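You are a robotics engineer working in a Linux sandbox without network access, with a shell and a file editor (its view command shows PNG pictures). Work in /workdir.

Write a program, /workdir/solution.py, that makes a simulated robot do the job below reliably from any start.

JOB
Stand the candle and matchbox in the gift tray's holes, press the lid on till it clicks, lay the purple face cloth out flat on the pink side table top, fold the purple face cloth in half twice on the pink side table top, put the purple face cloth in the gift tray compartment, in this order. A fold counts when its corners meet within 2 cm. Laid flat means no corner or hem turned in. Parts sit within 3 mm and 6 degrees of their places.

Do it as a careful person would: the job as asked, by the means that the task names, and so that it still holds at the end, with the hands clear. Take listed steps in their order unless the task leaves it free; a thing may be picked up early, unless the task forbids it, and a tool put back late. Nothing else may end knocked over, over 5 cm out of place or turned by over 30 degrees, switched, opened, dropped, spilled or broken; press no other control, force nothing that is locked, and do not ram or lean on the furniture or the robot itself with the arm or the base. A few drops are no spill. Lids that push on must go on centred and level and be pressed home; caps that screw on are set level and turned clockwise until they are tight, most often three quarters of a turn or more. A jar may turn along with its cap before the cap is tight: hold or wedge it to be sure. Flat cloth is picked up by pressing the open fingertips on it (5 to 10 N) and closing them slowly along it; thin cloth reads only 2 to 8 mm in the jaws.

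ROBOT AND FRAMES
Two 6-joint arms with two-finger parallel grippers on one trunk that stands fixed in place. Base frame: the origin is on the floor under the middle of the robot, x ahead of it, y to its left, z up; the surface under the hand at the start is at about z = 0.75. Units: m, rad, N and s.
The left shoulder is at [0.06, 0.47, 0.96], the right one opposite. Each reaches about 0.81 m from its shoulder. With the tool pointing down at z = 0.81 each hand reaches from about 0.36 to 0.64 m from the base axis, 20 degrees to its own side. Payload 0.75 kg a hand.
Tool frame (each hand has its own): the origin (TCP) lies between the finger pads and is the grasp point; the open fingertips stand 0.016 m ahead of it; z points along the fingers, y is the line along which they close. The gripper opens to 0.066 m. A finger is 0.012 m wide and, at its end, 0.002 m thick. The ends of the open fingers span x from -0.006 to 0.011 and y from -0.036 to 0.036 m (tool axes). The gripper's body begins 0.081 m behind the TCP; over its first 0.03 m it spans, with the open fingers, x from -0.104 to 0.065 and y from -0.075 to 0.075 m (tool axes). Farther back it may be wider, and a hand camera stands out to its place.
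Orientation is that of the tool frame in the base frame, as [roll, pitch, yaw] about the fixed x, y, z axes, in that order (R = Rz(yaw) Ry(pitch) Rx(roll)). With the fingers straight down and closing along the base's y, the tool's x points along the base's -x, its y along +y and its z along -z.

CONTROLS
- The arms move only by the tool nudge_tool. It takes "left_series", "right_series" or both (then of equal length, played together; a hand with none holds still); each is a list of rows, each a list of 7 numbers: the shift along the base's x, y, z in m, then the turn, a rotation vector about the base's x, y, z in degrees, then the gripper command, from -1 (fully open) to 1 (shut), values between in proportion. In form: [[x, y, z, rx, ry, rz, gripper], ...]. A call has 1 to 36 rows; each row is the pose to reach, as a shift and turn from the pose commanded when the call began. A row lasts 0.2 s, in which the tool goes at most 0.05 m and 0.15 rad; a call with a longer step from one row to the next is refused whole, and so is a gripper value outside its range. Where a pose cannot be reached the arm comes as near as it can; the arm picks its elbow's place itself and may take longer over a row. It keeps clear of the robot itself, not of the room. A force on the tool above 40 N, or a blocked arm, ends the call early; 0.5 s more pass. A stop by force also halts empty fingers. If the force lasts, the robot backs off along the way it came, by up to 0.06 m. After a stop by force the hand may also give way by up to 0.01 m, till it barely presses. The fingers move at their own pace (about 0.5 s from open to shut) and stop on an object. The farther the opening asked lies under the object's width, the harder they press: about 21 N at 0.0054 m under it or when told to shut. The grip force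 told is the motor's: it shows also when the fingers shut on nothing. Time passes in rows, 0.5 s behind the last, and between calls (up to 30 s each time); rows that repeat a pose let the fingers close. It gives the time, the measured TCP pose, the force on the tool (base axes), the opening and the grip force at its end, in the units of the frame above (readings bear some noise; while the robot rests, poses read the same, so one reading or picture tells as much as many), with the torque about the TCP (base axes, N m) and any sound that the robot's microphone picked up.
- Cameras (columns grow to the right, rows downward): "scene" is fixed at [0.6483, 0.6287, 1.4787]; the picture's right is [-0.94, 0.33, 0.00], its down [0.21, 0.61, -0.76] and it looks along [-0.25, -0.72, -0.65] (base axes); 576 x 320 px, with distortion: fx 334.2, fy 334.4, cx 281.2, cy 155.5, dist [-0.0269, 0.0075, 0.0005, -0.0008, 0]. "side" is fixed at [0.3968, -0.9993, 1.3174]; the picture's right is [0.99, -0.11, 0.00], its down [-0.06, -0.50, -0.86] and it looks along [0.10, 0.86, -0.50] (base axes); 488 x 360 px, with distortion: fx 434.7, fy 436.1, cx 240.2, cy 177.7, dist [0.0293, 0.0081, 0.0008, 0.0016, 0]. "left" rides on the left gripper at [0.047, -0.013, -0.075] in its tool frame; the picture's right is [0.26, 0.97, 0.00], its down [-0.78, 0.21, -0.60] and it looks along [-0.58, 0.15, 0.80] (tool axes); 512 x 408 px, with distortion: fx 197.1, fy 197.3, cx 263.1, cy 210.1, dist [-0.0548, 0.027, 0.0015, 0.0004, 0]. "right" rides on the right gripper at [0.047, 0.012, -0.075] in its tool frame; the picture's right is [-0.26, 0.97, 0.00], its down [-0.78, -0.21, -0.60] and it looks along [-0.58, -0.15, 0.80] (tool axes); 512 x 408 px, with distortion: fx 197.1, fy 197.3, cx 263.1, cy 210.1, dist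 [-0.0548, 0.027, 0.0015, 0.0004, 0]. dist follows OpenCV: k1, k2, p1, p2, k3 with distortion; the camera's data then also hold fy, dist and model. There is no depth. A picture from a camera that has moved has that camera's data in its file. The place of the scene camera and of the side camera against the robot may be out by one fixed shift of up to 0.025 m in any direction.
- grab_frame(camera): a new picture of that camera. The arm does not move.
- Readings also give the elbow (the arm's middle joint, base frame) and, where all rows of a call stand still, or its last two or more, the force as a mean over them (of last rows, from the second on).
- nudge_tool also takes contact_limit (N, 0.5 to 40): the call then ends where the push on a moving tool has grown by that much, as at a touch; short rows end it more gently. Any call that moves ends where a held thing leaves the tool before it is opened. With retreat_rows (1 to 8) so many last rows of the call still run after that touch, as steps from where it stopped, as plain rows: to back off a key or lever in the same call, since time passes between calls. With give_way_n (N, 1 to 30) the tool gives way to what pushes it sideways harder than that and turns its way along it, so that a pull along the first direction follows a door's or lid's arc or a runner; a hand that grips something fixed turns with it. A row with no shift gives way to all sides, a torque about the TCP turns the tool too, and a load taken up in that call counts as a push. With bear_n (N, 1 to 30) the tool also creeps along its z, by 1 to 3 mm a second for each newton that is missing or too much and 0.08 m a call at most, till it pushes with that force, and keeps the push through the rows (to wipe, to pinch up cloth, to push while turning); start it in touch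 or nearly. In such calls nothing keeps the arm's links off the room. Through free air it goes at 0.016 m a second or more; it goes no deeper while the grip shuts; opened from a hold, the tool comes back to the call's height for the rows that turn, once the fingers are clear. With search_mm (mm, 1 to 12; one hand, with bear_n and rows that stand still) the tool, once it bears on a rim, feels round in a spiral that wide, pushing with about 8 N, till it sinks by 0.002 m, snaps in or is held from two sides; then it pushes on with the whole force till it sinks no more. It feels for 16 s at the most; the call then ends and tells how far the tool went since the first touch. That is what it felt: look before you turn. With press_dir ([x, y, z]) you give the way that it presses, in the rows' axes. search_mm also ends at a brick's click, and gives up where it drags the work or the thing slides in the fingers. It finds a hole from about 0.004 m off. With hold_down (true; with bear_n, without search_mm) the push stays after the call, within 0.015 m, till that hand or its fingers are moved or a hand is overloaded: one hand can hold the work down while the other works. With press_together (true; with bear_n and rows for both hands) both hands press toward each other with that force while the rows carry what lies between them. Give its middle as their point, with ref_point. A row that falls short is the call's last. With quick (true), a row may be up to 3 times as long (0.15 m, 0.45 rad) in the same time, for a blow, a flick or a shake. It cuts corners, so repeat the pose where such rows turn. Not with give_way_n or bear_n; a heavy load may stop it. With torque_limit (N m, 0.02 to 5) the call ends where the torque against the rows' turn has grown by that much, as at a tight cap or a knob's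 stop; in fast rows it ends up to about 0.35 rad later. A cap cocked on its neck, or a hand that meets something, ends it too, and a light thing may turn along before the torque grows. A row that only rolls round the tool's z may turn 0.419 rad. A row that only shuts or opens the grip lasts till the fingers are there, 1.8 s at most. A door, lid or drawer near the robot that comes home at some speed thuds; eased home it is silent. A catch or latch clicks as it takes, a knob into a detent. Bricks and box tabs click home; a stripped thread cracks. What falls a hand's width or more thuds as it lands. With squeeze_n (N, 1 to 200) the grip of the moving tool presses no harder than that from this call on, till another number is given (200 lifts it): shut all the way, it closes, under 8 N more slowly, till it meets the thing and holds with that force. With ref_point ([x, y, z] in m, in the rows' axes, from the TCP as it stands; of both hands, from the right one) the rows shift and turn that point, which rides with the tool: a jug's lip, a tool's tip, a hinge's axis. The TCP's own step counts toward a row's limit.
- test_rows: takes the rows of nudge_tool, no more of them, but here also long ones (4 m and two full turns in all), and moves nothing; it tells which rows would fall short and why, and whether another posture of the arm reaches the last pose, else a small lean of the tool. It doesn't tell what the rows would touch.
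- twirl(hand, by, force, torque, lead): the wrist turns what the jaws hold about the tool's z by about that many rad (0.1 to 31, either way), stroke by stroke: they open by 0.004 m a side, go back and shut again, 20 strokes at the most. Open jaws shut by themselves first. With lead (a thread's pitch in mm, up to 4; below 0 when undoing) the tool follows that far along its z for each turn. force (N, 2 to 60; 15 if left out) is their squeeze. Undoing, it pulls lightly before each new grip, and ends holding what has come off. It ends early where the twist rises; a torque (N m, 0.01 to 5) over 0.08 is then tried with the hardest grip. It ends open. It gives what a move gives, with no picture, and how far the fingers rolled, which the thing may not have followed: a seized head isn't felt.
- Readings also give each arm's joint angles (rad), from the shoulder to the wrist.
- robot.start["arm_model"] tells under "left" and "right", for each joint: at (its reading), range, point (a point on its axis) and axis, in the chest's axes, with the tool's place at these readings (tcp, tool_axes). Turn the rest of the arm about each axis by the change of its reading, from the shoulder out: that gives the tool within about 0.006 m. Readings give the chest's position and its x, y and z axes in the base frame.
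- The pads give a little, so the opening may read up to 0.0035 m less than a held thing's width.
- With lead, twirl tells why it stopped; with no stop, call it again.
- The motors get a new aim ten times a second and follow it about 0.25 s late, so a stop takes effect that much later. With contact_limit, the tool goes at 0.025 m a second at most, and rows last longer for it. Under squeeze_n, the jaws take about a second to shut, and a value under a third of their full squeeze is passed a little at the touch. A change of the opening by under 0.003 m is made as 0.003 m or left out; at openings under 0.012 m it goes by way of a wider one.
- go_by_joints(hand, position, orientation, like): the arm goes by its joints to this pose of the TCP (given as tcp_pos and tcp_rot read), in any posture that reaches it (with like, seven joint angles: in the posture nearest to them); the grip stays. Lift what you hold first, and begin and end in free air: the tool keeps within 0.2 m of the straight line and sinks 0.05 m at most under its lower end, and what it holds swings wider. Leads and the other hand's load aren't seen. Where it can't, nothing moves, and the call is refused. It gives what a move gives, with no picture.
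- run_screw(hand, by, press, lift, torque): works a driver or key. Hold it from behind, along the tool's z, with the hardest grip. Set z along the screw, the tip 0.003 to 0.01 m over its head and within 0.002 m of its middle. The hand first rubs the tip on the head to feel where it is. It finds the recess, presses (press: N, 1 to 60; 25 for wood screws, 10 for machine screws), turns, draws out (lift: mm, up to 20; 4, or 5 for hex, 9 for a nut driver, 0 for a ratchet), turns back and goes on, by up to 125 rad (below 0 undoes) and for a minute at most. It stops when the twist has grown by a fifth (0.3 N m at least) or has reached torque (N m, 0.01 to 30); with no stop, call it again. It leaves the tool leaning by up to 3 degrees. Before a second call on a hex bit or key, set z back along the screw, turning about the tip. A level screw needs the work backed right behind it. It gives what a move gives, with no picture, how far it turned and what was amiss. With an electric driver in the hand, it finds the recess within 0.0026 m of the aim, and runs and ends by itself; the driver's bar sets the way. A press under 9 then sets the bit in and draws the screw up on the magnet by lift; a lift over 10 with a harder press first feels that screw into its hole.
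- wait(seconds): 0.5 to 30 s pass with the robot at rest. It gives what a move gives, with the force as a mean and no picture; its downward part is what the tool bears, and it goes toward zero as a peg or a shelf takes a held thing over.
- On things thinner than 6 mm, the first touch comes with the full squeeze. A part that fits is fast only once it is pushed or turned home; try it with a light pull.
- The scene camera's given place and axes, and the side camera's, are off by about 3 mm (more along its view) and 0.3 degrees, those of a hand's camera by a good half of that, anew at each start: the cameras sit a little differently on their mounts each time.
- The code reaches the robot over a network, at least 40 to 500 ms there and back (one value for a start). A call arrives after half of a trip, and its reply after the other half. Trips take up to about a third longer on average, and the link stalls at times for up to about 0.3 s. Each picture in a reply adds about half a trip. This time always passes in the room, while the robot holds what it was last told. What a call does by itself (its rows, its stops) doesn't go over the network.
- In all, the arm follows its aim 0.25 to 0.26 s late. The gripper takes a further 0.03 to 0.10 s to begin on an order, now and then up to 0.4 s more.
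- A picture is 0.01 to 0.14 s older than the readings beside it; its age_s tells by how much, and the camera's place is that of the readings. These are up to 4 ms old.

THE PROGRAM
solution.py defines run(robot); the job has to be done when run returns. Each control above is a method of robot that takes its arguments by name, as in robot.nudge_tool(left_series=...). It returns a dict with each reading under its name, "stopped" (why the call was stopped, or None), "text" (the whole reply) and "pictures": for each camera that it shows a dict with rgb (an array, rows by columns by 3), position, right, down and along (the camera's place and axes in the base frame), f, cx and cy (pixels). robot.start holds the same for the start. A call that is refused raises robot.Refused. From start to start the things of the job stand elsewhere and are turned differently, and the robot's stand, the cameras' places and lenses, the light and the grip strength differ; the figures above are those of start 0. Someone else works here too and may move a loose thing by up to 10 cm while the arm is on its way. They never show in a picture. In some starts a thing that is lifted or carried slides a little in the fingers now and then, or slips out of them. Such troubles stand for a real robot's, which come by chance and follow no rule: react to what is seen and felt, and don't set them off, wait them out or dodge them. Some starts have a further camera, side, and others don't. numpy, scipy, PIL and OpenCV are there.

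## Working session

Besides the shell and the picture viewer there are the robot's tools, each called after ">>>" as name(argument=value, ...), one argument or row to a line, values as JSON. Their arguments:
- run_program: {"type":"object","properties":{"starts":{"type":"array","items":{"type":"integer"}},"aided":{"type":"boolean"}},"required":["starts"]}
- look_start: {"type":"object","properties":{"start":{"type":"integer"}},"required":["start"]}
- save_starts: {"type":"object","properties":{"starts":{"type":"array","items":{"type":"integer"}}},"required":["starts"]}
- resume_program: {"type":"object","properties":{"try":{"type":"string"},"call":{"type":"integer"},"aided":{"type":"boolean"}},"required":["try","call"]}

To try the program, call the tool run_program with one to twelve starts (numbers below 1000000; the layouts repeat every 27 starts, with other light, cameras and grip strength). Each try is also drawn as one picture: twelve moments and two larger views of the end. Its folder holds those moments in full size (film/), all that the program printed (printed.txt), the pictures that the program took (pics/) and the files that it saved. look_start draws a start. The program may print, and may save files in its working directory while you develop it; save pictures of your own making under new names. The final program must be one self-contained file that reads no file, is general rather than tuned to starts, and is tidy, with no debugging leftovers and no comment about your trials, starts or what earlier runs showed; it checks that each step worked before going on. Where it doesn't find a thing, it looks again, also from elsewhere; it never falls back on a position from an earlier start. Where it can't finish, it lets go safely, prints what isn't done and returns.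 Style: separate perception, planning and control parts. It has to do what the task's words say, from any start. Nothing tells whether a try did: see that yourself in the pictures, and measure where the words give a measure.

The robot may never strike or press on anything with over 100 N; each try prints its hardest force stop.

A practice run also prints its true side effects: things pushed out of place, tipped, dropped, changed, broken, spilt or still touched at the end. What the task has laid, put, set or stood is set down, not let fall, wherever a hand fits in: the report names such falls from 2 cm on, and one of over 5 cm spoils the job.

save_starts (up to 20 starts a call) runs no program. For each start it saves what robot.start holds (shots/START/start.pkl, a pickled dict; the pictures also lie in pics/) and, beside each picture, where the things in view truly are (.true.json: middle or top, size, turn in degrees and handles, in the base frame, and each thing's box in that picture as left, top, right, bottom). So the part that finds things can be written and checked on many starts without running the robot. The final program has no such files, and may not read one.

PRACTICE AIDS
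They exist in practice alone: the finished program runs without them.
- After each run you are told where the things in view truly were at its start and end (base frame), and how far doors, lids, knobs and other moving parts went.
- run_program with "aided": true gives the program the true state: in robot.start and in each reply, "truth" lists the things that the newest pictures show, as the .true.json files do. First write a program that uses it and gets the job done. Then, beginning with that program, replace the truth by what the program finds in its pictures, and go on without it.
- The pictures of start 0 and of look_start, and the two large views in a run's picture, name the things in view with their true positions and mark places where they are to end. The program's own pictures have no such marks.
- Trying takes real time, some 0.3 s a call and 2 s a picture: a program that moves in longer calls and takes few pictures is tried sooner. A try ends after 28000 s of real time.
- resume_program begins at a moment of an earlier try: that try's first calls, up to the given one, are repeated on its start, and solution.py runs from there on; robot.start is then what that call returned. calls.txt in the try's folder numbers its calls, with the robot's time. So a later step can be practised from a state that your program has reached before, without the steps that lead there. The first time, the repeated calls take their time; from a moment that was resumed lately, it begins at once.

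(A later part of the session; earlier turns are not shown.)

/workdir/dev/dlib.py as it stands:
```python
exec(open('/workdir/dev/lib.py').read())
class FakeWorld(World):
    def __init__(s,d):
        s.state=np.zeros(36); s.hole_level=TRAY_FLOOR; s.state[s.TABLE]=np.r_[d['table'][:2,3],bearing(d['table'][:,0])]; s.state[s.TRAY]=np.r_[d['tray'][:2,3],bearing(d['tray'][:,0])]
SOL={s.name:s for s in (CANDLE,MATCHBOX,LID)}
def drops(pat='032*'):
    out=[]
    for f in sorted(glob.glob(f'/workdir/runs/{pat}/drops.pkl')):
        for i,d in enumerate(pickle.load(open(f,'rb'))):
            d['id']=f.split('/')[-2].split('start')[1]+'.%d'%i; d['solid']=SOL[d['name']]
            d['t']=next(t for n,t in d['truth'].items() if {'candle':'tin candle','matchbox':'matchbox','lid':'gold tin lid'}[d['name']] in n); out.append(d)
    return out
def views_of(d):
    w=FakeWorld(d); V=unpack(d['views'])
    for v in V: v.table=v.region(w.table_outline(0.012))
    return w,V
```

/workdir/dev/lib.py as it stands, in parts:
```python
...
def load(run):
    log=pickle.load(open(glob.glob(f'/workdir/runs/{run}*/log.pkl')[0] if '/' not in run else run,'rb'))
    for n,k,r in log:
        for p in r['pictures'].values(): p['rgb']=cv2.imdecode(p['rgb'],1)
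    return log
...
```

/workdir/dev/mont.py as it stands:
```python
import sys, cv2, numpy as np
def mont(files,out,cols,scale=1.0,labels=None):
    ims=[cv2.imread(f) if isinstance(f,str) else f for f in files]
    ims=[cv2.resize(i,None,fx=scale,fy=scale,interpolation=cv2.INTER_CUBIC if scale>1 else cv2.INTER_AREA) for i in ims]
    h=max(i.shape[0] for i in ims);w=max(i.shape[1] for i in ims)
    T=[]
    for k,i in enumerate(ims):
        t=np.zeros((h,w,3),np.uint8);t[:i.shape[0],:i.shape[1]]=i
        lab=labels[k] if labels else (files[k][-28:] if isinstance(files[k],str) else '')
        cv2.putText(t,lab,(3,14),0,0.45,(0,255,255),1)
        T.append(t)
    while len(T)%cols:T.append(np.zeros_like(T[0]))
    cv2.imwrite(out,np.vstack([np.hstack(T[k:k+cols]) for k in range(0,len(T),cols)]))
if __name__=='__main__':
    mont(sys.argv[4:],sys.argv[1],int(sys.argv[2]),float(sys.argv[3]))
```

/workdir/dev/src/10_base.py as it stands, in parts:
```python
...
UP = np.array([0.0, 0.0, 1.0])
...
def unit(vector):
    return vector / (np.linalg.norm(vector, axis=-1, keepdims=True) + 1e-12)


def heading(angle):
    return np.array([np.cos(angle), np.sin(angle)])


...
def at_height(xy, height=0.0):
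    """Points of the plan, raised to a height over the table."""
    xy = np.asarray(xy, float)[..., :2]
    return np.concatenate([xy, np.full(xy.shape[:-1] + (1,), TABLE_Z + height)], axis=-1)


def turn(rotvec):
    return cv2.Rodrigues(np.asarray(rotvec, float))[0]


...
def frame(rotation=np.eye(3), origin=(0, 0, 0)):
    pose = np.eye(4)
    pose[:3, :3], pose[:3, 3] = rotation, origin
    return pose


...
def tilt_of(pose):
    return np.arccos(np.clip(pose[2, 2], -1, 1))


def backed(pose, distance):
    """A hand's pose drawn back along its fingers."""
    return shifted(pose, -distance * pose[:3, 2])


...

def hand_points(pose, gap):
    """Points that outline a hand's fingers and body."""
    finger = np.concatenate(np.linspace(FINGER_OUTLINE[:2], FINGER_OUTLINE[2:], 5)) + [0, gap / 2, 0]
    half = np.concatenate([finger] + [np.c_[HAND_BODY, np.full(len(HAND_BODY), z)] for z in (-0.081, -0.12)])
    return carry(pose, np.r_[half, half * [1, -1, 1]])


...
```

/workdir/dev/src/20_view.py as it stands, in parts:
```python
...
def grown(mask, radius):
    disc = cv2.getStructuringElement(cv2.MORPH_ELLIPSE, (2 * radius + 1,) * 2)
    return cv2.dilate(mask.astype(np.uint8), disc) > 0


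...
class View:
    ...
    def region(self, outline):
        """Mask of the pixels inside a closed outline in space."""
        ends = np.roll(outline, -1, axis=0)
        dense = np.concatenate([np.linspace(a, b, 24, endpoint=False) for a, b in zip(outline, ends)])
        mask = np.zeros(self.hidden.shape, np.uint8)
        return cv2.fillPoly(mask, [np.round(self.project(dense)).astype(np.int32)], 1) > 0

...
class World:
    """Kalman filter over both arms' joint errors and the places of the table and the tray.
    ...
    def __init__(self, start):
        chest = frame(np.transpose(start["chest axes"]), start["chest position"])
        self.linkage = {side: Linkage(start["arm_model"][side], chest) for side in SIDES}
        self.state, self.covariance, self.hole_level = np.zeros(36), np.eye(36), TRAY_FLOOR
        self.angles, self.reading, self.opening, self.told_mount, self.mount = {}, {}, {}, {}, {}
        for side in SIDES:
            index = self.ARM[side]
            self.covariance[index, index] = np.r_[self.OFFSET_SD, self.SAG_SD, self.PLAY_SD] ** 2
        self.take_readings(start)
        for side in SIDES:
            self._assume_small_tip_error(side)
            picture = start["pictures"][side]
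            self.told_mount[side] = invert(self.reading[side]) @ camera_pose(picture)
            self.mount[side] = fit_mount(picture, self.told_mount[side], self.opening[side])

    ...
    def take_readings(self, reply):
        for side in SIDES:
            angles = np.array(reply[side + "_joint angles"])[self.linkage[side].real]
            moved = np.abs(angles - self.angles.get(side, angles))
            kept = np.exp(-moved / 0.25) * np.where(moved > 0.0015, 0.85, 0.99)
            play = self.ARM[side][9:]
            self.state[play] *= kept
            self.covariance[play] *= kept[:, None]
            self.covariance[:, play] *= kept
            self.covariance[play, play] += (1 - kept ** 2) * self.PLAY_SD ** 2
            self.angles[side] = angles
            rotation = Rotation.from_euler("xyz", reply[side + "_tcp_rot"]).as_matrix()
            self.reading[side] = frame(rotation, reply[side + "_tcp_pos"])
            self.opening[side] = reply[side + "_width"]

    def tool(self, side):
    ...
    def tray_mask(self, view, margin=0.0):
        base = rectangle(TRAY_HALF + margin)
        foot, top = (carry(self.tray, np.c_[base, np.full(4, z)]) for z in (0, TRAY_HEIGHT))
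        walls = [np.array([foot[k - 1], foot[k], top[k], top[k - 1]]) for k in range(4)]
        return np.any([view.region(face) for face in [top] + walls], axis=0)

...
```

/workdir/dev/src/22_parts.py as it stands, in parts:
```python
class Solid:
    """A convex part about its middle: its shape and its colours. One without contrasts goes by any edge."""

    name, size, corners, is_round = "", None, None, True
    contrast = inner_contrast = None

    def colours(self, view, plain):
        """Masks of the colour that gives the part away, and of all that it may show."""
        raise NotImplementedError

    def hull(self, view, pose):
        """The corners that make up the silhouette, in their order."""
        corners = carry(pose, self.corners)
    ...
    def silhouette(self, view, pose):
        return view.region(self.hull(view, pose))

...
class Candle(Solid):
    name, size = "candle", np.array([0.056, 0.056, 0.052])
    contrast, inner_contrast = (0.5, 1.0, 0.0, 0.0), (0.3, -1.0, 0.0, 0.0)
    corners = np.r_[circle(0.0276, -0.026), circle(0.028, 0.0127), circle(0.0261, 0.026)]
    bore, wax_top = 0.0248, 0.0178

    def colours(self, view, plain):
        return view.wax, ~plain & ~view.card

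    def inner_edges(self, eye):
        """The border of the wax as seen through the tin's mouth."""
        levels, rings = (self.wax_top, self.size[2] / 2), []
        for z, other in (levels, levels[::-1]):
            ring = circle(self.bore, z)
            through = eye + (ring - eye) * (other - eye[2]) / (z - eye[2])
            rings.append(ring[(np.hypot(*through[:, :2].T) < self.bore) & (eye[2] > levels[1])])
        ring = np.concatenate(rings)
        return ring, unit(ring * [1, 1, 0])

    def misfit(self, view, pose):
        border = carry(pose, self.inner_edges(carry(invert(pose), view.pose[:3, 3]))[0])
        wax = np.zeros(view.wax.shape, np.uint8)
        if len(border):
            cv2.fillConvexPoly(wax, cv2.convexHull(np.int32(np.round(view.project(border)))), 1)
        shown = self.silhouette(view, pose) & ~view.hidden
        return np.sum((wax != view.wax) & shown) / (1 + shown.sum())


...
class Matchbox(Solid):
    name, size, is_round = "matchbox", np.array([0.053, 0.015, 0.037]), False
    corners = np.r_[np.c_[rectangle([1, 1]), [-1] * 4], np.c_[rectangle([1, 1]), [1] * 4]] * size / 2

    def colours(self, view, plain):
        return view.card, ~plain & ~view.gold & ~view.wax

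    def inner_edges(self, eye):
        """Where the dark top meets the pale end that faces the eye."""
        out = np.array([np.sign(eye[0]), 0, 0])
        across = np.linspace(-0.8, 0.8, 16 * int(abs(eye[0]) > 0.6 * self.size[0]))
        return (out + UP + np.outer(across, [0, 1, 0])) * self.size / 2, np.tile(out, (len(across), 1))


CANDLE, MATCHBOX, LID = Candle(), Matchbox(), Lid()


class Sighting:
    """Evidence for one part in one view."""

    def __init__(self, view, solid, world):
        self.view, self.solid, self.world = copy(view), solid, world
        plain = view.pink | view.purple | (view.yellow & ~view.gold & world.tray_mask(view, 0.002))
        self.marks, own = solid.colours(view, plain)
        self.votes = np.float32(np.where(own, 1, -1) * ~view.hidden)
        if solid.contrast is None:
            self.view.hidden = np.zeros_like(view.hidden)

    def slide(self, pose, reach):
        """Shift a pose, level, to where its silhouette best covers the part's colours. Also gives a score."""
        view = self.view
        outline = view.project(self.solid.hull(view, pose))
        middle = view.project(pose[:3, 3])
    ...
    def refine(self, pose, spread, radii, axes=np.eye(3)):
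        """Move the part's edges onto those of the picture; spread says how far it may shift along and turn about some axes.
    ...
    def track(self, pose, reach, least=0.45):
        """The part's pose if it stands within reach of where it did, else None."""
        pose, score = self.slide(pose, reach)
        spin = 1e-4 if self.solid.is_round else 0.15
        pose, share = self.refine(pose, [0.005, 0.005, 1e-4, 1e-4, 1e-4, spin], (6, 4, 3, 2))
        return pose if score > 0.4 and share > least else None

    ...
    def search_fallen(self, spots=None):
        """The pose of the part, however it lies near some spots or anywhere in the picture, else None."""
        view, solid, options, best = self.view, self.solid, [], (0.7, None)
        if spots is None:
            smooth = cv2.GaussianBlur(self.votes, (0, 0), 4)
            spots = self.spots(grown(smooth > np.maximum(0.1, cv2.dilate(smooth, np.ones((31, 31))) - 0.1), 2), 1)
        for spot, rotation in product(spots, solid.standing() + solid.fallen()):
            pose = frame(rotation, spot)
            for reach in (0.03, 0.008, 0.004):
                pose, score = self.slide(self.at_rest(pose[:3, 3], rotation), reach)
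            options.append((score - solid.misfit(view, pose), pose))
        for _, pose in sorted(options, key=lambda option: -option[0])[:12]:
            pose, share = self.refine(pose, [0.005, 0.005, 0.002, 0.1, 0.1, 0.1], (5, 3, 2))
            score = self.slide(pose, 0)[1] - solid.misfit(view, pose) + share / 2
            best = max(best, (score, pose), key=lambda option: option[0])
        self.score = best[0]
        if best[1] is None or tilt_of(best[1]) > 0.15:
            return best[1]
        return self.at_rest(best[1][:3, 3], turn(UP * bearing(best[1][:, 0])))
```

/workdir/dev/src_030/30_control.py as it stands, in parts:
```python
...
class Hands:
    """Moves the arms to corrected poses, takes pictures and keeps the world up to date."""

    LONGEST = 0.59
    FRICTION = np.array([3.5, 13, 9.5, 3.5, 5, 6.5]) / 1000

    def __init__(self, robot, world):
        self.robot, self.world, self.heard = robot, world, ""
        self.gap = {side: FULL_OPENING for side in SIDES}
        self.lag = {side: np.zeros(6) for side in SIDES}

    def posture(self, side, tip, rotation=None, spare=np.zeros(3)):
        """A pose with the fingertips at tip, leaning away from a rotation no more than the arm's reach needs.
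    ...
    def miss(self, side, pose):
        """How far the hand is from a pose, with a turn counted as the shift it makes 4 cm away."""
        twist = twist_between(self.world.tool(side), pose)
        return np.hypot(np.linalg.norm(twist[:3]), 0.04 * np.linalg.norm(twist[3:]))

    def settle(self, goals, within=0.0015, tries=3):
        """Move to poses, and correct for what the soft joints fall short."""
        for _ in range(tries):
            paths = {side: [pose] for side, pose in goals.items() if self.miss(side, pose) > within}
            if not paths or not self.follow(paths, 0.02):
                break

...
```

```bash
cd /workdir; cat dev/src/40_start.py dev/src/50_run.py dev/wlib.py dev/rr.sh dev/build.py
```

```text
# ======================================================================================
# Planning
# ======================================================================================

def get_bearings(hands):
    """Find the table and the tray, and calibrate both arms by them."""
    world, pictures = hands.world, hands.robot.start["pictures"]
    for attempt in range(4):
        first = [world.hand_view(side, pictures[side]) for side in SIDES]
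        views = [View(pictures["scene"])] + first
        if world.find_table(views) and world.find_tray(views):
            hands.travel({"left": hands.viewpoint("left", world.in_tray([0, 0.12]), 0.33),
                          "right": hands.viewpoint("right", world.in_tray([0, -0.2]), 0.4)})
            second = [world.hand_view(side, hands.picture(side)) for side in SIDES]
            if world.calibrate(first + second):
                for view in second:
                    world.register([view])
                if world.orient_tray(second[1]):
                    return
        hands.travel({side: hands.posture(side, at_height([0.35 + 0.04 * attempt, sign * (0.4 - 0.06 * attempt)], 0.3))
                      for side, sign in zip(SIDES, (1, -1))}, 0.2)
        pictures = {camera: hands.picture(camera) for camera in ("scene",) + SIDES}
    raise Unfinished("the tray was not found")


def lookouts(world):
    """Points to look at, one after another, so as to see all of the table that the right hand works on."""
    spots = [(-0.1, -0.36), (0.07, -0.13), (0.09, -0.42), (-0.1, -0.1), (-0.15, -0.5), (0.0, 0.1)]
    return list(carry(world.table, np.c_[spots, np.zeros(len(spots))]))
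def withdraw(hands):
    """Set down whatever is held, and take the hands clear of the work."""
    for side in SIDES:
        if hands.holds(side):
            hands.follow({side: [shifted(hands.world.tool(side), UP * (TABLE_Z - hands.world.tip(side)[2]))]}, contact_limit=8)
            hands.grip([side], FULL_OPENING, 3)
    hands.travel({side: hands.rest(side) for side in SIDES}, 0.15)


def run(robot):
    hands = Hands(robot, World(robot.start))
    parts, cloth = PartWork(hands), ClothWork(hands)
    steps = [("find the tray", lambda: get_bearings(hands)),
             ("look over the table", parts.take_stock),
             ("stand the candle in its hole", lambda: parts.fit(CANDLE)),
             ("stand the matchbox in its slot", lambda: parts.fit(MATCHBOX)),
             ("put the lid on", lambda: parts.fit(LID)),
             ("press the lid home", parts.press_lid),
             ("lay the cloth out and fold it twice", cloth.fold),
             ("put the cloth in the compartment", cloth.stow)]
    for done, (_, step) in enumerate(steps):
        try:
            step()
        except (Unfinished, robot.Refused) as trouble:
            print(f"Stopped: {trouble}. Not done: {'; '.join(name for name, _ in steps[done:])}.")
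            break
    withdraw(hands)
def spy(cls, name, after=None, before=None):
    f = getattr(cls, name)
    def g(self, *a, **k):
        if before: before(self, *a)
        r = f(self, *a, **k)
        if after: after(self, r, *a)
        return r
    setattr(cls, name, g)
def mm(v, d=0): return str(np.round(np.asarray(v) * 1e3, d).tolist()).replace('.0,', ',').replace('.0]', ']').replace(' ', '').replace('-0,', '0,').replace('-0]', '0]')
def aided(): return truth('gift tray') is not None
def tr_rel(word):
    t, y = truth(word), truth('gift tray')
    if t is None: return np.zeros(3), dict(tilt=0, yaw=0)
    return carry(invert(on_table(*y['centre'][:2], np.radians(y['yaw'] + 90))), np.array(t['centre'])), t
def _T(): return np.array(truth('cloth')['own_corners']) if aided() else np.zeros((4, 3))
def spread4():
    T = _T(); return round(float(np.linalg.norm(T[:, None, :2] - T[:, :2], axis=2).max() * 1e3))
def rel(cw):
    T = _T()[cw.idx]; T = np.c_[cw.measure(T[:, :2]) - cw.measure(T[1, :2]), T[:, 2] - 0.75]
    return ' '.join(mm(T[k]) for k in (0, 3, 2))
DATA = []
def keep(tag, views, cw):
    DATA.append((tag, [dict(rgb=cv2.imencode('.png', v.rgb)[1], pose=v.pose, focal=v.focal, centre=v.centre, dist=v.distortion, hidden=np.packbits(v.hidden)) for v in views], np.array(cw.near),
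                 dict(truth('cloth') or {}, idx=getattr(cw, 'idx', None), n=cw.hands.robot.n, tray=cw.world.tray, table=cw.world.table, true_tray=truth('gift tray'))))
    _pk.dump(DATA, open('data.pkl', 'wb'))
spy(Outline, '__init__', lambda s, r, views, *a: setattr(s, 'views', list(views)))
spy(Sighting, 'track', lambda s, r, pose, *a: note('TRACK', s.solid.name, 'tray %.2f' % getattr(s.view, 'tray_match', -1), None if r is None else (mm(twist_between(pose, r), 1), 'est-true', mm(carry(invert(s.world.tray), r[:3, 3]) - tr_rel(s.solid.name)[0], 1))))
spy(Sighting, 'in_jaws', lambda s, r, pose, tool: note('JAWS' if np.abs(twist_between(pose, r) * [1, 1, 1, .04, .04, .04]).max() < 0.003 else 'R SLIP', s.solid.name, mm(twist_between(invert(tool) @ pose, invert(tool) @ r)[[0, 2, 4]], 1), 'est-true', mm(carry(invert(s.world.tray), r[:3, 3]) - tr_rel(s.solid.name)[0], 1)))
spy(PartWork, 'plan_grasp', lambda s, r, solid, pose: note('GRASP', solid.name, 'lean %.2f yaw %.0f gap %.3f room %.3f' % (np.arccos(-r[0][2, 2]), np.degrees(yaw_of(r[0])), r[1], room_over(hand_points(*r), s.obstacles(solid)))))
spy(PartWork, 'pick_up', lambda s, r, solid: r or note('R nopick', solid.name, s.hands.robot.n))
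spy(PartWork, 'is_home', lambda s, r, solid: r or note('R nothome', solid.name, s.hands.robot.n))
spy(PartWork, 'set_aside', lambda s, r, solid: note('R aside', solid.name, s.hands.robot.n))
spy(PartWork, 'is_seated', lambda s, r, solid: note('R', solid.name, '' if r else 'NOT', s.hands.robot.n, mm(tr_rel(solid.name)[0] - np.r_[FITS[solid].place, 0]), round(tr_rel(solid.name)[1]['tilt'])))
spy(PartWork, 'press_lid', lambda s, r: note('R click', s.hands.robot.n))
spy(World, 'refind_tray', lambda s, r, view, o: note('R refind %.2f' % view.tray_match))
spy(Hands, 'settle', lambda s, r, goals, *a: note('SETTLED', *[mm(twist_between(s.world.tool(h), g), 1) for h, g in goals.items()]))
def _survey(s, o, layers=1):
    keep('survey%d' % layers, o.views, s); c = truth('cloth') or {}
    note('SURVEY', layers, len(o.views), c.get('lies_open'), c.get('top_z'), mm(s.measure(_T()[:, :2]).ravel()), mm(np.linalg.norm(o.box() - np.roll(o.box(), 1, 0), axis=1)) + ' %.1f' % (o.misfit(o.box()) * 1e3) if o.whole else '')
spy(ClothWork, 'survey', _survey)
def _flat(s, corners):
    T0 = _T(); s.idx = [np.argmin(np.linalg.norm(T0[:, :2] - c, axis=1)) for c in corners]
    note('R FLAT', s.hands.robot.n, (truth('cloth') or {}).get('lies_open'), mm(s.measure(corners)[[0, 2]].ravel()))
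spy(ClothWork, 'flatten', _flat)
REC = []
def rec(cw, tag, **k):
    w = cw.world
    REC.append(dict(tag=tag, start=START, T=_T()[getattr(cw, 'idx', range(4))], tips=np.array([w.tip(s) for s in SIDES[::-1]]), widths=[w.opening[s] for s in SIDES[::-1]], tray=w.tray, table=w.table, n=cw.hands.robot.n, **k))
    _pk.dump(REC, open('rec.pkl', 'wb'))
def _folded(s, r, layers):
    T = _T()[s.idx]; e = s.measure(T[[0, 3], :2]) - s.measure(T[[1, 2], :2]); rec(s, s.stage, box=r)
    if s.stage == 'slide' and r is not None: return
    note('R', s.stage, '' if r is not None else 'NO', *([mm(e[0]), mm(e[1])] if layers == 2 else [mm((s.measure(T[[0, 1, 3], :2]) - s.measure(T[2, :2])).ravel()), spread4()]))
spy(ClothWork, 'folded_corners', _folded)
spy(ClothWork, 'flatten', lambda s, r: rec(s, 'flat', box=r), lambda s: setattr(s, 'stage', ''))
for _n in ('first_fold', 'second_fold', 'slide', 'pack'):
    spy(ClothWork, _n, before=lambda s, *a, n=_n: setattr(s, 'stage', n.replace('_fold', '')))
def _closed(s, r, pinches, *a):
    note('R w' if getattr(s, 'stage', '') == 'pack' else 'PINCH', mm([s.world.opening[p.side] for p in pinches], 1))
    if getattr(s, 'stage', ''): rec(s, s.stage + ' closed', spots=[p.spot for p in pinches])
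spy(ClothWork, 'close_on', _closed)
spy(ClothWork, 'lift', lambda s, r, pinches: r or note('R nolift' if getattr(s, 'stage', '') else 'NOLIFT'))
def _side(s, views, point, angles):
    if not views: return note('R noviews')
    keep('0 side', views, s); DATA[-1][3]['box'] = s.stack; _pk.dump(DATA, open('data.pkl', 'wb')); e = layer_ends(views, point)
    est = round(1e3 * np.linalg.norm(e[:, None] - e, axis=2).max(), 1) if len(e) else None
    note('R est', est, 'true', spread4()); rec(s, 'side', est=est)
spy(ClothWork, 'views_from_side', _side)
spy(ClothWork, 'stretch', lambda s, r: note('STRETCH', mm(r)))
spy(ClothWork, 'recover', before=lambda s: note('R lost' if getattr(s, 'stage', '') else 'LOST'))
spy(ClothWork, 'stow', lambda s, r: note('R at', mm(np.array((truth('cloth') or dict(centre=[0, 0]))['centre'][:2]) - s.world.in_tray(COMPARTMENT)[:2]), s.hands.robot.n))
for d in runs/$1_start$2*; do echo "== ${d#runs/}: $(grep -hE "^R |STOP|Error" $d/trace.txt | sed -E 's/^  (#[0-9]+).*(STOP.{40}).*/\1 \2/; s/^R //; s/  / /g' | grep -v "STOP the held" | tr '\n' '|' | sed 's/|FLAT/\n  FLAT/g')"; done
"""build.py [experiment files...] [--final]: writes solution.py"""
import sys,glob
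args=[a for a in sys.argv[1:] if not a.startswith('--')]
parts=[open(f).read().rstrip('\n')+'\n' for f in sorted(glob.glob('/workdir/dev/src/*.py'))]
text='\n\n'.join(parts)
if '--final' not in sys.argv:
    text+=''.join('\n\n'+open(a).read() for a in args)+open('/workdir/dev/harness.py').read()
compile(text,'solution.py','exec')
open('/workdir/solution.py','w').write(text); print(len(text.split('\n')),'lines')
```

```bash
cd /workdir; cat dev/lib.py | head -80; cat dev/harness.py; python3 - <<'E'
exec(open('/workdir/dev/dlib.py').read())
d=drops()[0]
for n,t in d['truth'].items(): print(n, {k:v for k,v in t.items() if k in ('centre','tilt','yaw','size')})
E
```

```text
import sys,glob,json,pickle,time
for _f in sorted(glob.glob('/workdir/dev/src/*.py')): exec(compile(open(_f).read(),_f,'exec'))
np.set_printoptions(precision=2,suppress=True,linewidth=200)
sys.path.insert(0,'/workdir/dev')
from mont import mont
def load(run):
    log=pickle.load(open(glob.glob(f'/workdir/runs/{run}*/log.pkl')[0] if '/' not in run else run,'rb'))
    for n,k,r in log:
        for p in r['pictures'].values(): p['rgb']=cv2.imdecode(p['rgb'],1)
    return log
class Replay:
    """Feeds a run's logged replies to a program."""
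    class Refused(Exception): pass
    class End(Exception): pass
    def __init__(s,log,hook=None):
        s.log=log; s.n=0; s.start=log[0][2]; s.truth={}; s._t(s.start)
    def _t(s,r):
        for t in r.get('truth',[]) or []: s.truth[t['name']]=t
    def __getattr__(s,name):
        def call(**kw):
            s.n+=1
            if s.n>=len(s.log) or s.log[s.n][0]!=name: raise Replay.End(f'{s.n} {name}')
            s._t(s.log[s.n][2]); return s.log[s.n][2]
        return call
def bgr(v,scale=1):
    return cv2.resize(np.ascontiguousarray(v.rgb[...,::-1]),None,fx=scale,fy=scale,interpolation=cv2.INTER_CUBIC)
def draw(im,uv,col,scale=1,closed=True,dots=False):
    P=np.round(((np.asarray(uv)+0.5)*scale-0.5)*16).astype(np.int32)
    if dots:
        for p in P: cv2.circle(im,tuple(map(int,p)),16,col,-1,cv2.LINE_AA,4)
    else: cv2.polylines(im,[P],closed,col,1,cv2.LINE_AA,4)
def crop(im,c,r):
    c=np.round(c).astype(int); p=cv2.copyMakeBorder(im,r,r,r,r,cv2.BORDER_CONSTANT)
    c=np.clip(c,0,[im.shape[1]-1,im.shape[0]-1])
    return p[c[1]:c[1]+2*r,c[0]:c[0]+2*r].copy()
def plan_image(views,near,reach=0.25,cell=0.001,height=0.004):
    """Rectified picture, x up and y to the left; returns it and a function from plan to pixels."""
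    span=np.arange(reach,-reach,-cell); X,Y=np.meshgrid(near[0]+span,near[1]+span,indexing='ij')
    grid=at_height(np.stack([X,Y],-1),height); im=np.zeros(X.shape+(3,),np.uint8)
    for v in views:
        uv=v.project(grid).astype(np.float32); seen=sample(v.hidden,uv,outside=1)==0
        im[seen]=cv2.remap(np.ascontiguousarray(v.rgb[...,::-1]),uv[...,0],uv[...,1],cv2.INTER_CUBIC)[seen]
    return im,lambda p:((np.array(near[:2])+reach-np.asarray(p)[...,:2])/cell)[...,::-1]
def show_outline(views,o,near,true=None,reach=0.22,cell=0.00125):
    im,f=plan_image(views,near,reach,cell)
    if o.area:
        for c in o.corners:
            col=(0,255,0) if c.doubt<3.5 else (0,255,255) if c.doubt<5.5 else (0,0,255)
            draw(im,f(np.array([c.point+unit(c.runs[0])*0.02,c.point,c.point+unit(c.runs[1])*0.02])),col,closed=False)
            cv2.putText(im,'%.1f'%c.doubt,tuple(np.int32(f(c.point-c.inward*0.018))+[-10,4]),0,0.4,col,1)
    if true is not None:
        for k,p in enumerate(true): cv2.circle(im,tuple(np.int32(np.round(f(p)))),3,(255,255,255),1); cv2.putText(im,str(k),tuple(np.int32(f(p))+[4,-4]),0,0.35,(255,255,255),1)
    return im
def load_data(pattern):
    out=[]
    for f in sorted(glob.glob(f'/workdir/runs/{pattern}/data.pkl')):
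        for i,(tag,vs,near,c) in enumerate(pickle.load(open(f,'rb'))):
            out.append((f.split('/')[-2].replace('_start','s')+f' {i} {tag}',vs,near,c))
    return out
def unpack(vs):
    out=[]
    for d in vs:
        P=d['pose']; v=View(dict(rgb=cv2.imdecode(d['rgb'],1),right=P[:3,0],down=P[:3,1],along=P[:3,2],position=P[:3,3],f=d['focal'][0],fy=d['focal'][1],cx=d['centre'][0],cy=d['centre'][1],dist=d['dist']))
        v.hidden=np.unpackbits(d['hidden'])[:v.hidden.size].reshape(v.hidden.shape)>0; out.append(v)
    return out


# ============================ development harness (never in the final file) ============================
import os as _os, pickle as _pk, sys as _sys, time as _tm, traceback as _tb
_TRUTH = {}
_LOGF = None
def note(*a):
    print(*a, file=_LOGF, flush=True)
def truth(word):
    return next((t for n, t in _TRUTH.items() if word in n and 'compartment' not in n), None)
def true_pose(word):
    t = truth(word)
    return frame(turn(UP * np.radians(t['yaw'])), t['centre'])
class _Spy:
    def __init__(s, robot):
        s._r, s.log, s.Refused, s.start, s.n = robot, [], robot.Refused, robot.start, 0
        s._keep('start', {}, robot.start)
    def _keep(s, name, kw, r):
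        for t in r.get('truth', []) or []: _TRUTH[t['name']] = t
        r = dict(r)
        r['pictures'] = {c: dict(p, rgb=cv2.imencode('.png', np.ascontiguousarray(p['rgb']))[1]) for c, p in r.get('pictures', {}).items()}
        s.log.append((name, kw, r))
    def __getattr__(s, name):
        f = getattr(s._r, name)
        def call(**kw):
            r = f(**kw); s.n += 1
            s._keep(name, kw, r)
            if name == 'nudge_tool':
                o = {k: v for k, v in kw.items() if 'series' not in k}
                d = ' | '.join(f"{h[0]} n{len(kw[h+'_series'])} {np.round(np.array(kw[h+'_series'][-1][:3])*1e3,1)} g{kw[h+'_series'][-1][6]:.2f} -> {r[h+'_tcp_pos']} F{r[h+'_wrist_force']} w{r[h+'_width']} {r[h+'_finger_force']}" for h in SIDES if h + '_series' in kw)
                extra = [l for l in r['text'].split('\n') if not l.startswith(('left_', 'right_', 'chest', 't:')) and 'joints allow' not in l]
                note(f"  #{s.n} t{r['t']}", d, o or '', 'STOP ' + r['stopped'] if r['stopped'] else '', ' '.join(extra)[:400])
            else: note(f"  #{s.n} {name}", kw)
            return r
        return call
START = int(_os.getcwd().split('start')[-1].split('_')[0]) if 'start' in _os.getcwd() else -1
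_main = run
def run(robot):
    global _LOGF
    _LOGF = open('trace.txt', 'w'); np.set_printoptions(precision=4, suppress=True, linewidth=200)
    spy = _Spy(robot); t0 = _tm.time()
    try:
        _main(spy)
    except Exception:
        note(_tb.format_exc()); print(_tb.format_exc().strip().split(chr(10))[-1])
    finally:
        _pk.dump(spy.log, open('log.pkl', 'wb')); print('calls', spy.n, 'real', round(_tm.time() - t0))
lavender tin candle {'centre': [0.476, -0.212, 0.79], 'size': [0.056, 0.056, 0.052], 'yaw': -122.0, 'tilt': 27}
teal matchbox {'centre': [0.342, -0.371, 0.768], 'size': [0.053, 0.015, 0.037], 'yaw': 27.0, 'tilt': 0}
gold tin lid {'centre': [0.43, -0.407, 0.758], 'size': [0.058, 0.058, 0.016], 'yaw': 90.0, 'tilt': 0}
purple face cloth {'centre': [0.564, -0.435, 0.771]}
pink side table top {'size': [1.21, 0.51], 'yaw': -90.0}
gift tray compartment {'size': [0.19, 0.19], 'yaw': -90.0}
pink glass bead {'centre': [0.444, 0.567, 0.757], 'size': [0.014, 0.013, 0.013], 'yaw': -50.0, 'tilt': 0}
curled wax shaving {'centre': [0.41, 0.611, 0.751], 'size': [0.021, 0.008, 0.003], 'yaw': 33.0, 'tilt': 0}
wooden gift tray {'centre': [0.412, -0.18, 0.762], 'size': [0.282, 0.204, 0.024], 'yaw': -90.0, 'tilt': 0}
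toy frog {'centre': [0.702, 0.053, 0.814], 'size': [0.052, 0.048, 0.068], 'yaw': -104.0, 'tilt': 0}
toy mouse {'centre': [0.708, 0.104, 0.803], 'size': [0.036, 0.033, 0.046], 'yaw': -104.0, 'tilt': 0}
toy owl {'centre': [0.762, 0.051, 0.846], 'size': [0.046, 0.043, 0.06], 'yaw': -104.0, 'tilt': 0}
toy crab {'centre': [0.698, 0.176, 0.797], 'size': [0.028, 0.026, 0.034], 'yaw': -98.0, 'tilt': 0}
toy pig {'centre': [0.761, 0.099, 0.847], 'size': [0.047, 0.044, 0.061], 'yaw': -104.0, 'tilt': 0}
clear display stand {'centre': [0.734, 0.126, 0.783], 'size': [0.196, 0.104, 0.066], 'yaw': -90.0, 'tilt': 0}
toy lamb {'centre': [0.698, 0.212, 0.796], 'size': [0.024, 0.022, 0.031], 'yaw': -98.0, 'tilt': 0}
toy chick {'centre': [0.762, 0.148, 0.847], 'size': [0.048, 0.045, 0.063], 'yaw': -104.0, 'tilt': 0}
pink bauble {'centre': [0.655, 0.28, 0.785], 'size': [0.032, 0.032, 0.03], 'yaw': -90.0, 'tilt': 0}
toy duck {'centre': [0.71, 0.138, 0.792], 'size': [0.02, 0.018, 0.024], 'yaw': -98.0, 'tilt': 0}
small film bag {'centre': [0.493, 0.506, 0.752]}
snow globe {'centre': [0.669, 0.475, 0.894], 'size': [0.066, 0.066, 0.092], 'yaw': -90.0, 'tilt': 0}
steel tweezers {'centre': [0.318, 0.592, 0.754], 'size': [0.15, 0.008, 0.01], 'yaw': 1.0, 'tilt': 2}
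tweezers leaf {'centre': [0.305, 0.601, 0.755]}
boxed eraser {'centre': [0.656, 0.356, 0.782], 'size': [0.036, 0.022, 0.024], 'yaw': -94.0, 'tilt': 0}
clear craft case lid {'centre': [0.681, 0.341, 0.82]}
upper organiser drawer {'centre': [0.666, 0.477, 0.816]}
clear craft case {'centre': [0.694, 0.341, 0.82], 'size': [0.158, 0.022, 0.092], 'yaw': -90.0, 'tilt': 0}
candle tin {'centre': [0.337, 0.639, 0.763], 'size': [0.058, 0.056, 0.026], 'yaw': -90.0, 'tilt': 0}
```

```bash
cd /workdir; python3 - <<'E'
import re
p='dev/src/22_parts.py'; s=open(p).read()
s=s.replace('''    """Evidence for one part in one view."""

    def __init__(self, view, solid, world):
        self.view, self.solid, self.world = copy(view), solid, world
        plain = view.pink | view.purple | (view.yellow & ~view.gold & world.tray_mask(view, 0.002))
        self.marks, own = solid.colours(view, plain)
''','''    """Evidence for one part in one view, which may show other parts at known poses."""

    def __init__(self, view, solid, world, others=()):
        self.view, self.solid, self.world = copy(view), solid, world
        plain = view.pink | view.purple | (view.yellow & ~view.gold & world.tray_mask(view, 0.002))
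        self.marks, own = solid.colours(view, plain)
        for other, pose in others:
            own &= self.marks | ~grown(other.silhouette(view, pose), 2)
''')
open(p,'w').write(s)
E
cat > dev/t76.py <<'E'
exec(open('/workdir/dev/dlib.py').read())
k=int(sys.argv[1]); import multiprocessing as mp
NAMES={'candle':'tin candle','matchbox':'matchbox','lid':'gold tin lid'}
def others(d):
    out=[]
    for s in (CANDLE,MATCHBOX,LID):
        t=next(t for n,t in d['truth'].items() if NAMES[s.name] in n)
        if s is not d['solid'] and t['tilt']<8: out.append((s,frame(turn(UP*np.radians(t['yaw'])),t['centre'])))
    return out
def one(d):
    w,V=views_of(d); v=V[k]; s=Sighting(v,d['solid'],w,others(d)); c=np.array(d['t']['centre']); t0=time.time()
    smooth = cv2.GaussianBlur(s.votes, (0, 0), 4)
    spots = s.spots(grown(smooth > np.maximum(0.1, cv2.dilate(smooth, np.ones((31, 31))) - 0.1), 2), 1)
    spots2= s.spots(s.marks&(s.votes!=0),12)
    txt=''
    for tag,S in (('v',spots),('m',spots2[:3])):
      for sp in S:
        p=s.search_fallen([sp])
        if p is None: txt+=' %s(%d)'%(tag,1e3*np.linalg.norm((sp-c)[:2])); continue
        sil=s.solid.silhouette(v,p)
        txt+=' %s(%d->%d t%d %.2f m%.2f)'%(tag,1e3*np.linalg.norm((sp-c)[:2]),1e3*np.linalg.norm((p[:3,3]-c)),np.degrees(tilt_of(p)),s.score,s.marks[sil].mean())
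    return '%-6s %-8s %3d lost %d|%s'%(d['id'],d['name'][:3],d['t']['tilt'],1e3*np.linalg.norm((d['lost']-c)[:2]),txt)
cv2.setNumThreads(1)
print('\n'.join(mp.Pool(2).map(one,[d for d in sorted(drops(),key=lambda d:(d['t']['tilt']<=6,d['name'])) if d['t']['tilt']>6])))
E
time python3 dev/t76.py 0
```

```text
100.0  can       27 lost 56| v(5->8 t28 0.76 m0.31) v(185) v(218) v(172) v(206) v(129) m(6->8 t26 0.75 m0.31)
101.0  can       38 lost 6| v(13->2 t37 0.77 m0.30) v(231) v(243) v(253) v(225) v(94) m(14->3 t37 0.77 m0.30)
102.0  can       90 lost 89| v(1->3 t87 1.37 m0.00) v(249) v(227) v(270) v(286) v(196)
92.0   can       44 lost 10| v(15->5 t41 0.79 m0.26) v(21->5 t41 0.78 m0.26) v(231) v(225) v(242) v(251) v(91) m(15->5 t41 0.79 m0.26)
93.0   can       90 lost 64| v(2->1 t87 1.32 m0.03) v(232) v(213) v(198) v(252) v(259) m(17->1 t87 1.32 m0.03)
94.1   can       33 lost 15| v(3->7 t32 0.74 m0.37) v(237) v(246) v(233) v(257) v(233) v(93) m(3->7 t32 0.73 m0.38)
95.0   can       41 lost 9| v(233) v(16->4 t38 0.77 m0.29) v(254) v(23->4 t38 0.77 m0.29) v(98) m(16->4 t38 0.77 m0.29)
96.0   can       90 lost 85| v(7->11 t87 1.39 m0.01) v(236) v(202) v(260) v(173) v(220) v(187) m(31->11 t86 1.33 m0.01)
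98.1   can       35 lost 66| v(10->5 t32 1.18 m0.18) v(214) v(253) v(172) v(148) m(10->6 t32 1.18 m0.18)
99.0   can       21 lost 90| v(214) v(2->2 t21 1.00 m0.65) v(267) v(249) m(0->2 t20 1.00 m0.65)
100.3  lid       41 lost 23| v(9->10 t40 1.43 m0.87) v(287) v(303) v(87) v(295) m(8->10 t40 1.43 m0.87) m(293) m(89)
101.2  lid      180 lost 96| v(2->3 t0 1.44 m0.80) v(322) v(96) v(297) m(304) m(2->3 t0 1.44 m0.81) m(93)
102.2  lid      180 lost 113| v(1->9 t23 1.35 m0.79) v(144->143 t56 1.30 m0.51) v(347) v(363) v(331) v(140->130 t68 0.87 m0.36) v(374) m(342) m(2->9 t23 1.35 m0.79) m(144->142 t55 1.31 m0.51)
91.4   lid       22 lost 17| v(253) v(237) v(22) v(11) m(246) m(2) m(24)
92.2   lid       43 lost 44| v(261) v(14->5 t40 0.84 m0.67) v(272) v(48->25 t83 0.72 m0.70) v(248) v(33->5 t40 0.84 m0.67) m(10->4 t43 0.84 m0.67) m(256) m(193)
93.4   lid       39 lost 2| v(247) v(6->6 t21 1.32 m0.94) v(139->137 t43 1.37 m0.46) m(236) m(4->6 t24 1.32 m0.94) m(145->137 t43 1.37 m0.46)
94.3   lid       40 lost 71| v(8->6 t41 1.39 m0.71) v(294) v(267) v(281) v(254) m(275) m(8->6 t41 1.39 m0.72) m(64->35 t64 0.75 m0.53)
95.1   lid      148 lost 92| v(6->11 t36 1.29 m0.86) v(297) v(268) v(83) m(281) m(6->10 t37 1.27 m0.87) m(83)
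96.2   lid      180 lost 99| v(10->12 t11 1.44 m0.80) v(323) v(102->101 t49 1.35 m0.47) v(298) v(355) v(112->106 t65 0.83 m0.34) v(287) m(322) m(11->12 t10 1.43 m0.79) m(102->101 t49 1.35 m0.47)
97.5   lid      144 lost 79| v(3->3 t27 1.19 m0.78) v(317) v(332) v(341) m(323) m(2->4 t28 1.22 m0.78) m(249)
98.4   lid       41 lost 13| v(8->10 t22 1.39 m0.95) v(246) v(127->121 t61 0.97 m0.54) v(264) v(96->120 t61 0.97 m0.52) m(7->10 t22 1.39 m0.95) m(252) m(184)
101.1  mat       90 lost 23| v(4->4 t88 1.38 m0.97) m(11->4 t88 1.38 m0.97)
102.1  mat       90 lost 37| v(6->5 t91 1.24 m0.93) v(224->230 t42 1.00 m0.00) m(11->5 t91 1.24 m0.93) m(169->221 t38 0.83 m0.07) m(188->229 t42 0.99 m0.00)
91.3   mat       10 lost 5| v(8->19 t90 0.99 m0.61) m(9->19 t90 1.02 m0.61) m(56->16 t19 0.90 m0.53)
92.1   mat       90 lost 27| v(5->5 t89 1.33 m0.98) m(11->5 t89 1.33 m0.98) m(157)
93.1   mat       90 lost 36| v(5->1 t89 1.25 m0.93) v(272->277 t41 0.94 m0.01) m(8->1 t89 1.25 m0.93) m(222->272 t27 0.89 m0.02) m(225->278 t41 0.94 m0.01)
96.1   mat       90 lost 42| v(11->13 t61 1.25 m0.91) v(279->291 t63 1.01 m0.00) v(484) m(11->13 t61 1.25 m0.91) m(66->32 t90 0.93 m0.87) m(219->284 t0 0.83 m0.00)
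97.3   mat       22 lost 3| v(4->19 t96 1.07 m0.62) m(5->19 t89 1.06 m0.64) m(54->22 t89 0.96 m0.43)
99.1   mat       90 lost 67| v(7->3 t92 1.34 m0.16) m(139) m(60) m(14->3 t92 1.34 m0.16)
real	0m38.247s
user	1m12.836s
sys	0m0.289s
```

```bash
cd /workdir; grep -n "def cloth_points" -A14 dev/src/24_cloth.py; python3 - <<'E'
p='dev/src/22_parts.py'; s=open(p).read()
s=s.replace('''        return (out + UP + np.outer(across, [0, 1, 0])) * self.size / 2, np.tile(out, (len(across), 1))
''','''        return (out + UP + np.outer(across, [0, 1, 0])) * self.size / 2, np.tile(out, (len(across), 1))

    def misfit(self, view, pose):
        return 0.5 * (view.card[self.silhouette(view, pose)].sum() < 0.08 * self.silhouette(view, pose).sum())
''')
s=s.replace('''        spin = 1e-4 if self.solid.is_round else 0.15
        pose, share = self.refine(pose, [0.005, 0.005, 1e-4, 1e-4, 1e-4, spin], (6, 4, 3, 2))
''','''        spread = [0.005, 0.005, 1e-4, 1e-4, 1e-4, 1e-4 if self.solid.is_round else 0.15]
        pose, share = self.refine(pose, spread if stands(pose) else self.TUMBLED, (6, 4, 3, 2))
''')
s=s.replace('''at known poses."""

    def __init__''','''at known poses."""

    TUMBLED = [0.005, 0.005, 0.002, 0.1, 0.1, 0.1]

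    def __init__''')
s=s.replace("self.refine(pose, [0.005, 0.005, 0.002, 0.1, 0.1, 0.1], (5, 3, 2))","self.refine(pose, self.TUMBLED, (5, 3, 2))")
s=s.replace("if best[1] is None or tilt_of(best[1]) > 0.15:","if best[1] is None or not stands(best[1]):")
s=s.replace("best = self.view, self.solid, [], (0.7, None)","best = self.view, self.solid, [], (0.0, None)")
open(p,'w').write(s)
p='dev/src/10_base.py'; s=open(p).read()
s=s.replace('''def backed(''','''def stands(pose):
    return tilt_of(pose) < 0.15


def backed(''')
open(p,'w').write(s)
E
cat > dev/t77.py <<'E'
exec(open('/workdir/dev/t76.py').read().split('def one')[0])
def one(d):
    w,V=views_of(d); c=np.array(d['t']['centre']); txt=''
    f=lambda p,s:' | None' if p is None else ' | t%3d %-12s %.2f'%(np.degrees(tilt_of(p)),str(np.round((p[:3,3]-c)*1e3).astype(int).tolist()).replace(' ',''),s.score)
    s=Sighting(V[0],d['solid'],w,others(d)); p=s.search_fallen(); txt+=f(p,s)
    s=Sighting(V[2],d['solid'],w,others(d)); p=s.search_fallen([p[:3,3] if p is not None else c]); txt+=f(p,s)
    v=V[0]; v.hidden=v.hidden|grown(v.region(at_height(c[:2]+0.045*heading(np.linspace(0,6.28,12)).T,c[2]-0.75)),3)
    s=Sighting(v,d['solid'],w,others(d)); p=s.search_fallen(); txt+=' absent %.2f'%s.score
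    return '%-6s %-4s %3d%s'%(d['id'],d['name'][:3],d['t']['tilt'],txt)
cv2.setNumThreads(1)
print('\n'.join(mp.Pool(2).map(one,sorted(drops(),key=lambda d:(d['t']['tilt']<=6,d['name'])))))
E
time python3 dev/t77.py 0
```

```text
1:def cloth_points(view, world):
2-    """Points all over the cloth, as far as a view shows it, at the height of a heap."""
3-    for blob in blobs(shrunk(view.purple & view.table & ~view.hidden, 1), 250):
4-        points = view.ground(np.argwhere(blob)[:, ::-1], 0.01)
5-        cells = np.unique(np.round(points[~world.is_cluttered(points), :2] / 0.008), axis=0)
6-        if len(cells) > 60:
7-            return at_height(0.008 * cells, 0.025)
8-    return np.zeros((0, 3))
9-
10-
11-@dataclass
12-class Corner:
13-    """A corner of the cloth's outline, with the straight runs that leave it."""
14-
15-    point: np.ndarray
100.0  can   27 | t 28 [-2,-7,4]    0.76 | t 28 [-2,-7,2]    0.92 absent 0.02
101.0  can   38 | t 37 [2,-2,0]     0.77 | t 38 [2,-1,1]     0.88 absent 0.08
102.0  can   90 | t 87 [3,3,-1]     1.37 | t 91 [3,5,-2]     1.35 absent 0.11
92.0   can   44 | t 41 [5,-1,0]     0.79 | t 42 [5,-1,1]     0.85 absent 0.16
93.0   can   90 | t 87 [1,0,-1]     1.32 | t 91 [2,1,-2]     1.35 absent 0.08
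94.1   can   33 | t 32 [3,7,3]      0.74 | t 34 [3,6,3]      0.79 absent 0.27
95.0   can   41 | t 38 [-3,-2,-2]   0.77 | t 40 [-4,-3,1]    0.86 absent 0.00
96.0   can   90 | t 87 [8,8,-1]     1.39 | t 91 [9,9,-3]     1.35 absent 0.17
98.1   can   35 | t 32 [-6,-1,0]    1.18 | t 34 [-6,0,-1]    1.24 absent 0.26
99.0   can   21 | t 21 [0,1,2]      1.00 | t 19 [0,2,3]      1.23 absent 0.06
100.3  lid   41 | t 40 [-6,-8,-1]   1.43 | t 38 [-5,-8,-1]   1.43 absent 0.45
101.2  lid  180 | t  0 [3,-2,0]     1.44 | t  0 [4,-1,0]     1.36 absent 0.42
102.2  lid  180 | t 23 [0,3,9]      1.35 | t  0 [4,3,0]      1.34 absent 1.30
91.4   lid   22 | t 85 [-4,9,16]    0.59 | t 85 [13,18,23]   0.41 absent 0.60
92.2   lid   43 | t 40 [4,-4,-1]    0.84 | t 43 [5,-1,-2]    0.81 absent 0.41
93.4   lid   39 | t 45 [110,76,-6]  1.34 | t 90 [107,75,-3]  1.39 absent 1.37
94.3   lid   40 | t 41 [1,6,0]      1.39 | t 39 [2,7,0]      1.41 absent 0.57
95.1   lid  148 | t 36 [-8,-6,5]    1.29 | t 34 [-6,-5,3]    1.31 absent 0.47
96.2   lid  180 | t 11 [10,8,-1]    1.44 | t  0 [10,8,0]     1.29 absent 1.35
97.5   lid  144 | t 27 [-2,-3,0]    1.19 | t 30 [0,-3,-1]    1.32 absent 0.58
98.4   lid   41 | t 22 [-8,-1,-7]   1.39 | t 40 [-9,-2,1]    1.37 absent 0.97
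101.1  mat   90 | t 88 [4,-1,1]     1.38 | t 97 [5,1,-3]     1.32 absent 0.00
102.1  mat   90 | t 91 [5,3,0]      1.24 | t 78 [3,2,2]      1.27 absent 0.84
91.3   mat   10 | t 90 [-7,-6,17]   0.99 | t 26 [-3,-9,3]    1.23 absent 0.00
92.1   mat   90 | t 89 [5,-2,1]     1.33 | t 95 [7,1,-1]     1.27 absent 0.00
93.1   mat   90 | t 89 [2,-1,0]     1.25 | t 83 [0,0,3]      1.29 absent 0.71
96.1   mat   90 | t 61 [10,6,7]     1.25 | t 89 [13,8,0]     1.16 absent 0.51
97.3   mat   22 | t 96 [-4,2,19]    1.07 | t 22 [1,-2,0]     1.17 absent 0.00
99.1   mat   90 | t 92 [3,1,1]      1.34 | t 90 [4,2,0]      1.24 absent 0.51
91.0   can    0 | t  8 [0,-6,0]     0.67 | t  0 [-3,-8,0]    0.69 absent 0.12
94.0   can    0 | t  8 [6,9,0]      0.68 | t  0 [3,7,0]      0.77 absent 0.10
97.0   can    0 | t  0 [-1,-2,0]    0.62 | t  0 [0,-1,0]     0.71 absent 0.17
97.1   can    0 | t 23 [5,1,7]      0.55 | t 17 [2,2,2]      0.49 absent 0.00
98.0   can    0 | t  0 [-5,1,0]     0.69 | t  0 [-7,2,0]     0.89 absent 0.00
93.2   lid    0 | t  0 [0,-1,0]     1.36 | t 10 [1,0,3]      1.41 absent 1.36
93.3   lid    0 | t 45 [70,76,-8]   1.34 | t 43 [73,76,-7]   1.22 absent 1.34
97.4   lid    0 | t 26 [-5,-3,16]   1.12 | t  0 [0,-1,0]     1.22 absent 0.54
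100.1  mat    0 | t  0 [-5,-6,1]    1.01 | t  0 [-4,-6,1]    1.31 absent 0.00
100.2  mat    0 | t 91 [-8,-4,28]   1.00 | t 20 [-6,-3,8]    1.13 absent 0.00
91.1   mat    0 | t  0 [-6,-6,0]    1.00 | t  0 [-4,-6,0]    1.31 absent 0.00
91.2   mat    0 | t  0 [-6,-11,1]   0.99 | t  0 [-4,-6,1]    1.31 absent 0.00
94.2   mat    0 | t101 [-1,4,28]    1.02 | t 28 [4,7,9]      1.12 absent 0.00
97.2   mat    0 | t  0 [0,-2,0]     0.99 | t 88 [-1,-1,9]    1.13 absent 0.00
98.2   mat    0 | t  0 [-6,-1,1]    1.05 | t  0 [-5,-1,1]    1.27 absent 0.72
98.3   mat    0 | t 97 [-11,-3,28]  1.03 | t 93 [-14,-9,28]  1.17 absent 0.00
real	1m3.719s
user	2m1.793s
sys	0m0.222s
```

```bash
cd /workdir; python3 - <<'E'
p='dev/src/22_parts.py'; s=open(p).read()
s=s.replace('''    name, size, corners, is_round = "", None, None, True
''','''    name, size, corners, is_round, least_score = "", None, None, True, 0.7
''')
s=s.replace('''    name, size = "candle", np.array([0.056, 0.056, 0.052])
''','''    name, size, least_score = "candle", np.array([0.056, 0.056, 0.052]), 0.45
''')
s=s.replace('''    name, size, is_round = "matchbox", np.array([0.053, 0.015, 0.037]), False
''','''    name, size, is_round, least_score = "matchbox", np.array([0.053, 0.015, 0.037]), False, 0.9
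''')
s=s.replace('''        return 0.5 * (view.card[self.silhouette(view, pose)].sum() < 0.08 * self.silhouette(view, pose).sum())
''','''        card = view.card[self.silhouette(view, pose)]
        return 0.5 * (card.sum() < 0.08 * len(card))
''')
s=s.replace("self.solid, [], (0.0, None)","self.solid, [], (self.solid.least_score, None)")
s=s.replace("        self.score = best[0]\n","")
open(p,'w').write(s)
p='dev/src/10_base.py'; s=open(p).read()
s=s.replace("return tilt_of(pose) < 0.15","return tilt_of(pose) < 0.22")
s=s.replace('''def hand_points(''','''def lean_of(pose):
    """How far a hand's fingers are swung towards where its camera looks."""
    return np.arctan2(-pose[2, 0], -pose[2, 2])


def closing_along(line, lean):
    """A hand's rotation with its jaws closing along a line, and its fingers swung about that from the steepest way."""
    down = unit(line * line[2] - UP)
    return turn(-line * lean) @ np.c_[np.cross(line, down), line, down]


def hand_points(''')
open(p,'w').write(s)
p='dev/src/20_view.py'; s=open(p).read()
s=s.replace("self.angles, self.reading, self.opening, self.told_mount, self.mount = {}, {}, {}, {}, {}","self.angles, self.reading, self.opening, self.upthrust, self.told_mount, self.mount = {}, {}, {}, {}, {}, {}")
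s=s.replace('''            self.opening[side] = reply[side + "_width"]
''','''            self.opening[side], self.upthrust[side] = reply[side + "_width"], reply[side + "_wrist_force"][2]
''')
open(p,'w').write(s)
p='dev/src/30_control.py'; s=open(p).read()
s=s.replace("np.array([3.5, 13, 9.5, 3.5, 5, 6.5]) / 1000","np.array([3.5, 12, 8, 2, 3, 4.5]) / 1000")
s=s.replace('''        for _ in range(tries):
            paths = {side: [pose] for side, pose in goals.items() if self.miss(side, pose) > within}
''','''        for attempt in range(tries):
            paths = {side: [pose] for side, pose in goals.items() if self.miss(side, pose) > within + 0.0002 * attempt}
''')
open(p,'w').write(s)
E
grep -n "FRICTION" dev/src/*; python3 - <<'E'
exec(open('/workdir/dev/lib.py').read())
log=load('030_start79'); w=World(log[0][2]); print(w.linkage['right'].limits, w.linkage['right'].shoulder)
E
```

```text
dev/src/30_control.py:20:    FRICTION = np.array([3.5, 12, 8, 2, 3, 4.5]) / 1000
dev/src/30_control.py:63:            lag, last = np.where(moved, np.sign(angles - last) * self.FRICTION, lag), np.where(moved, angles, last)
[[-3.05  3.05]
 [-1.82  1.22]
 [ 0.03  3.11]
 [-3.05  3.05]
 [-1.83  2.2 ]
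 [-3.05  3.05]] [ 0.06 -0.47  0.96]
```

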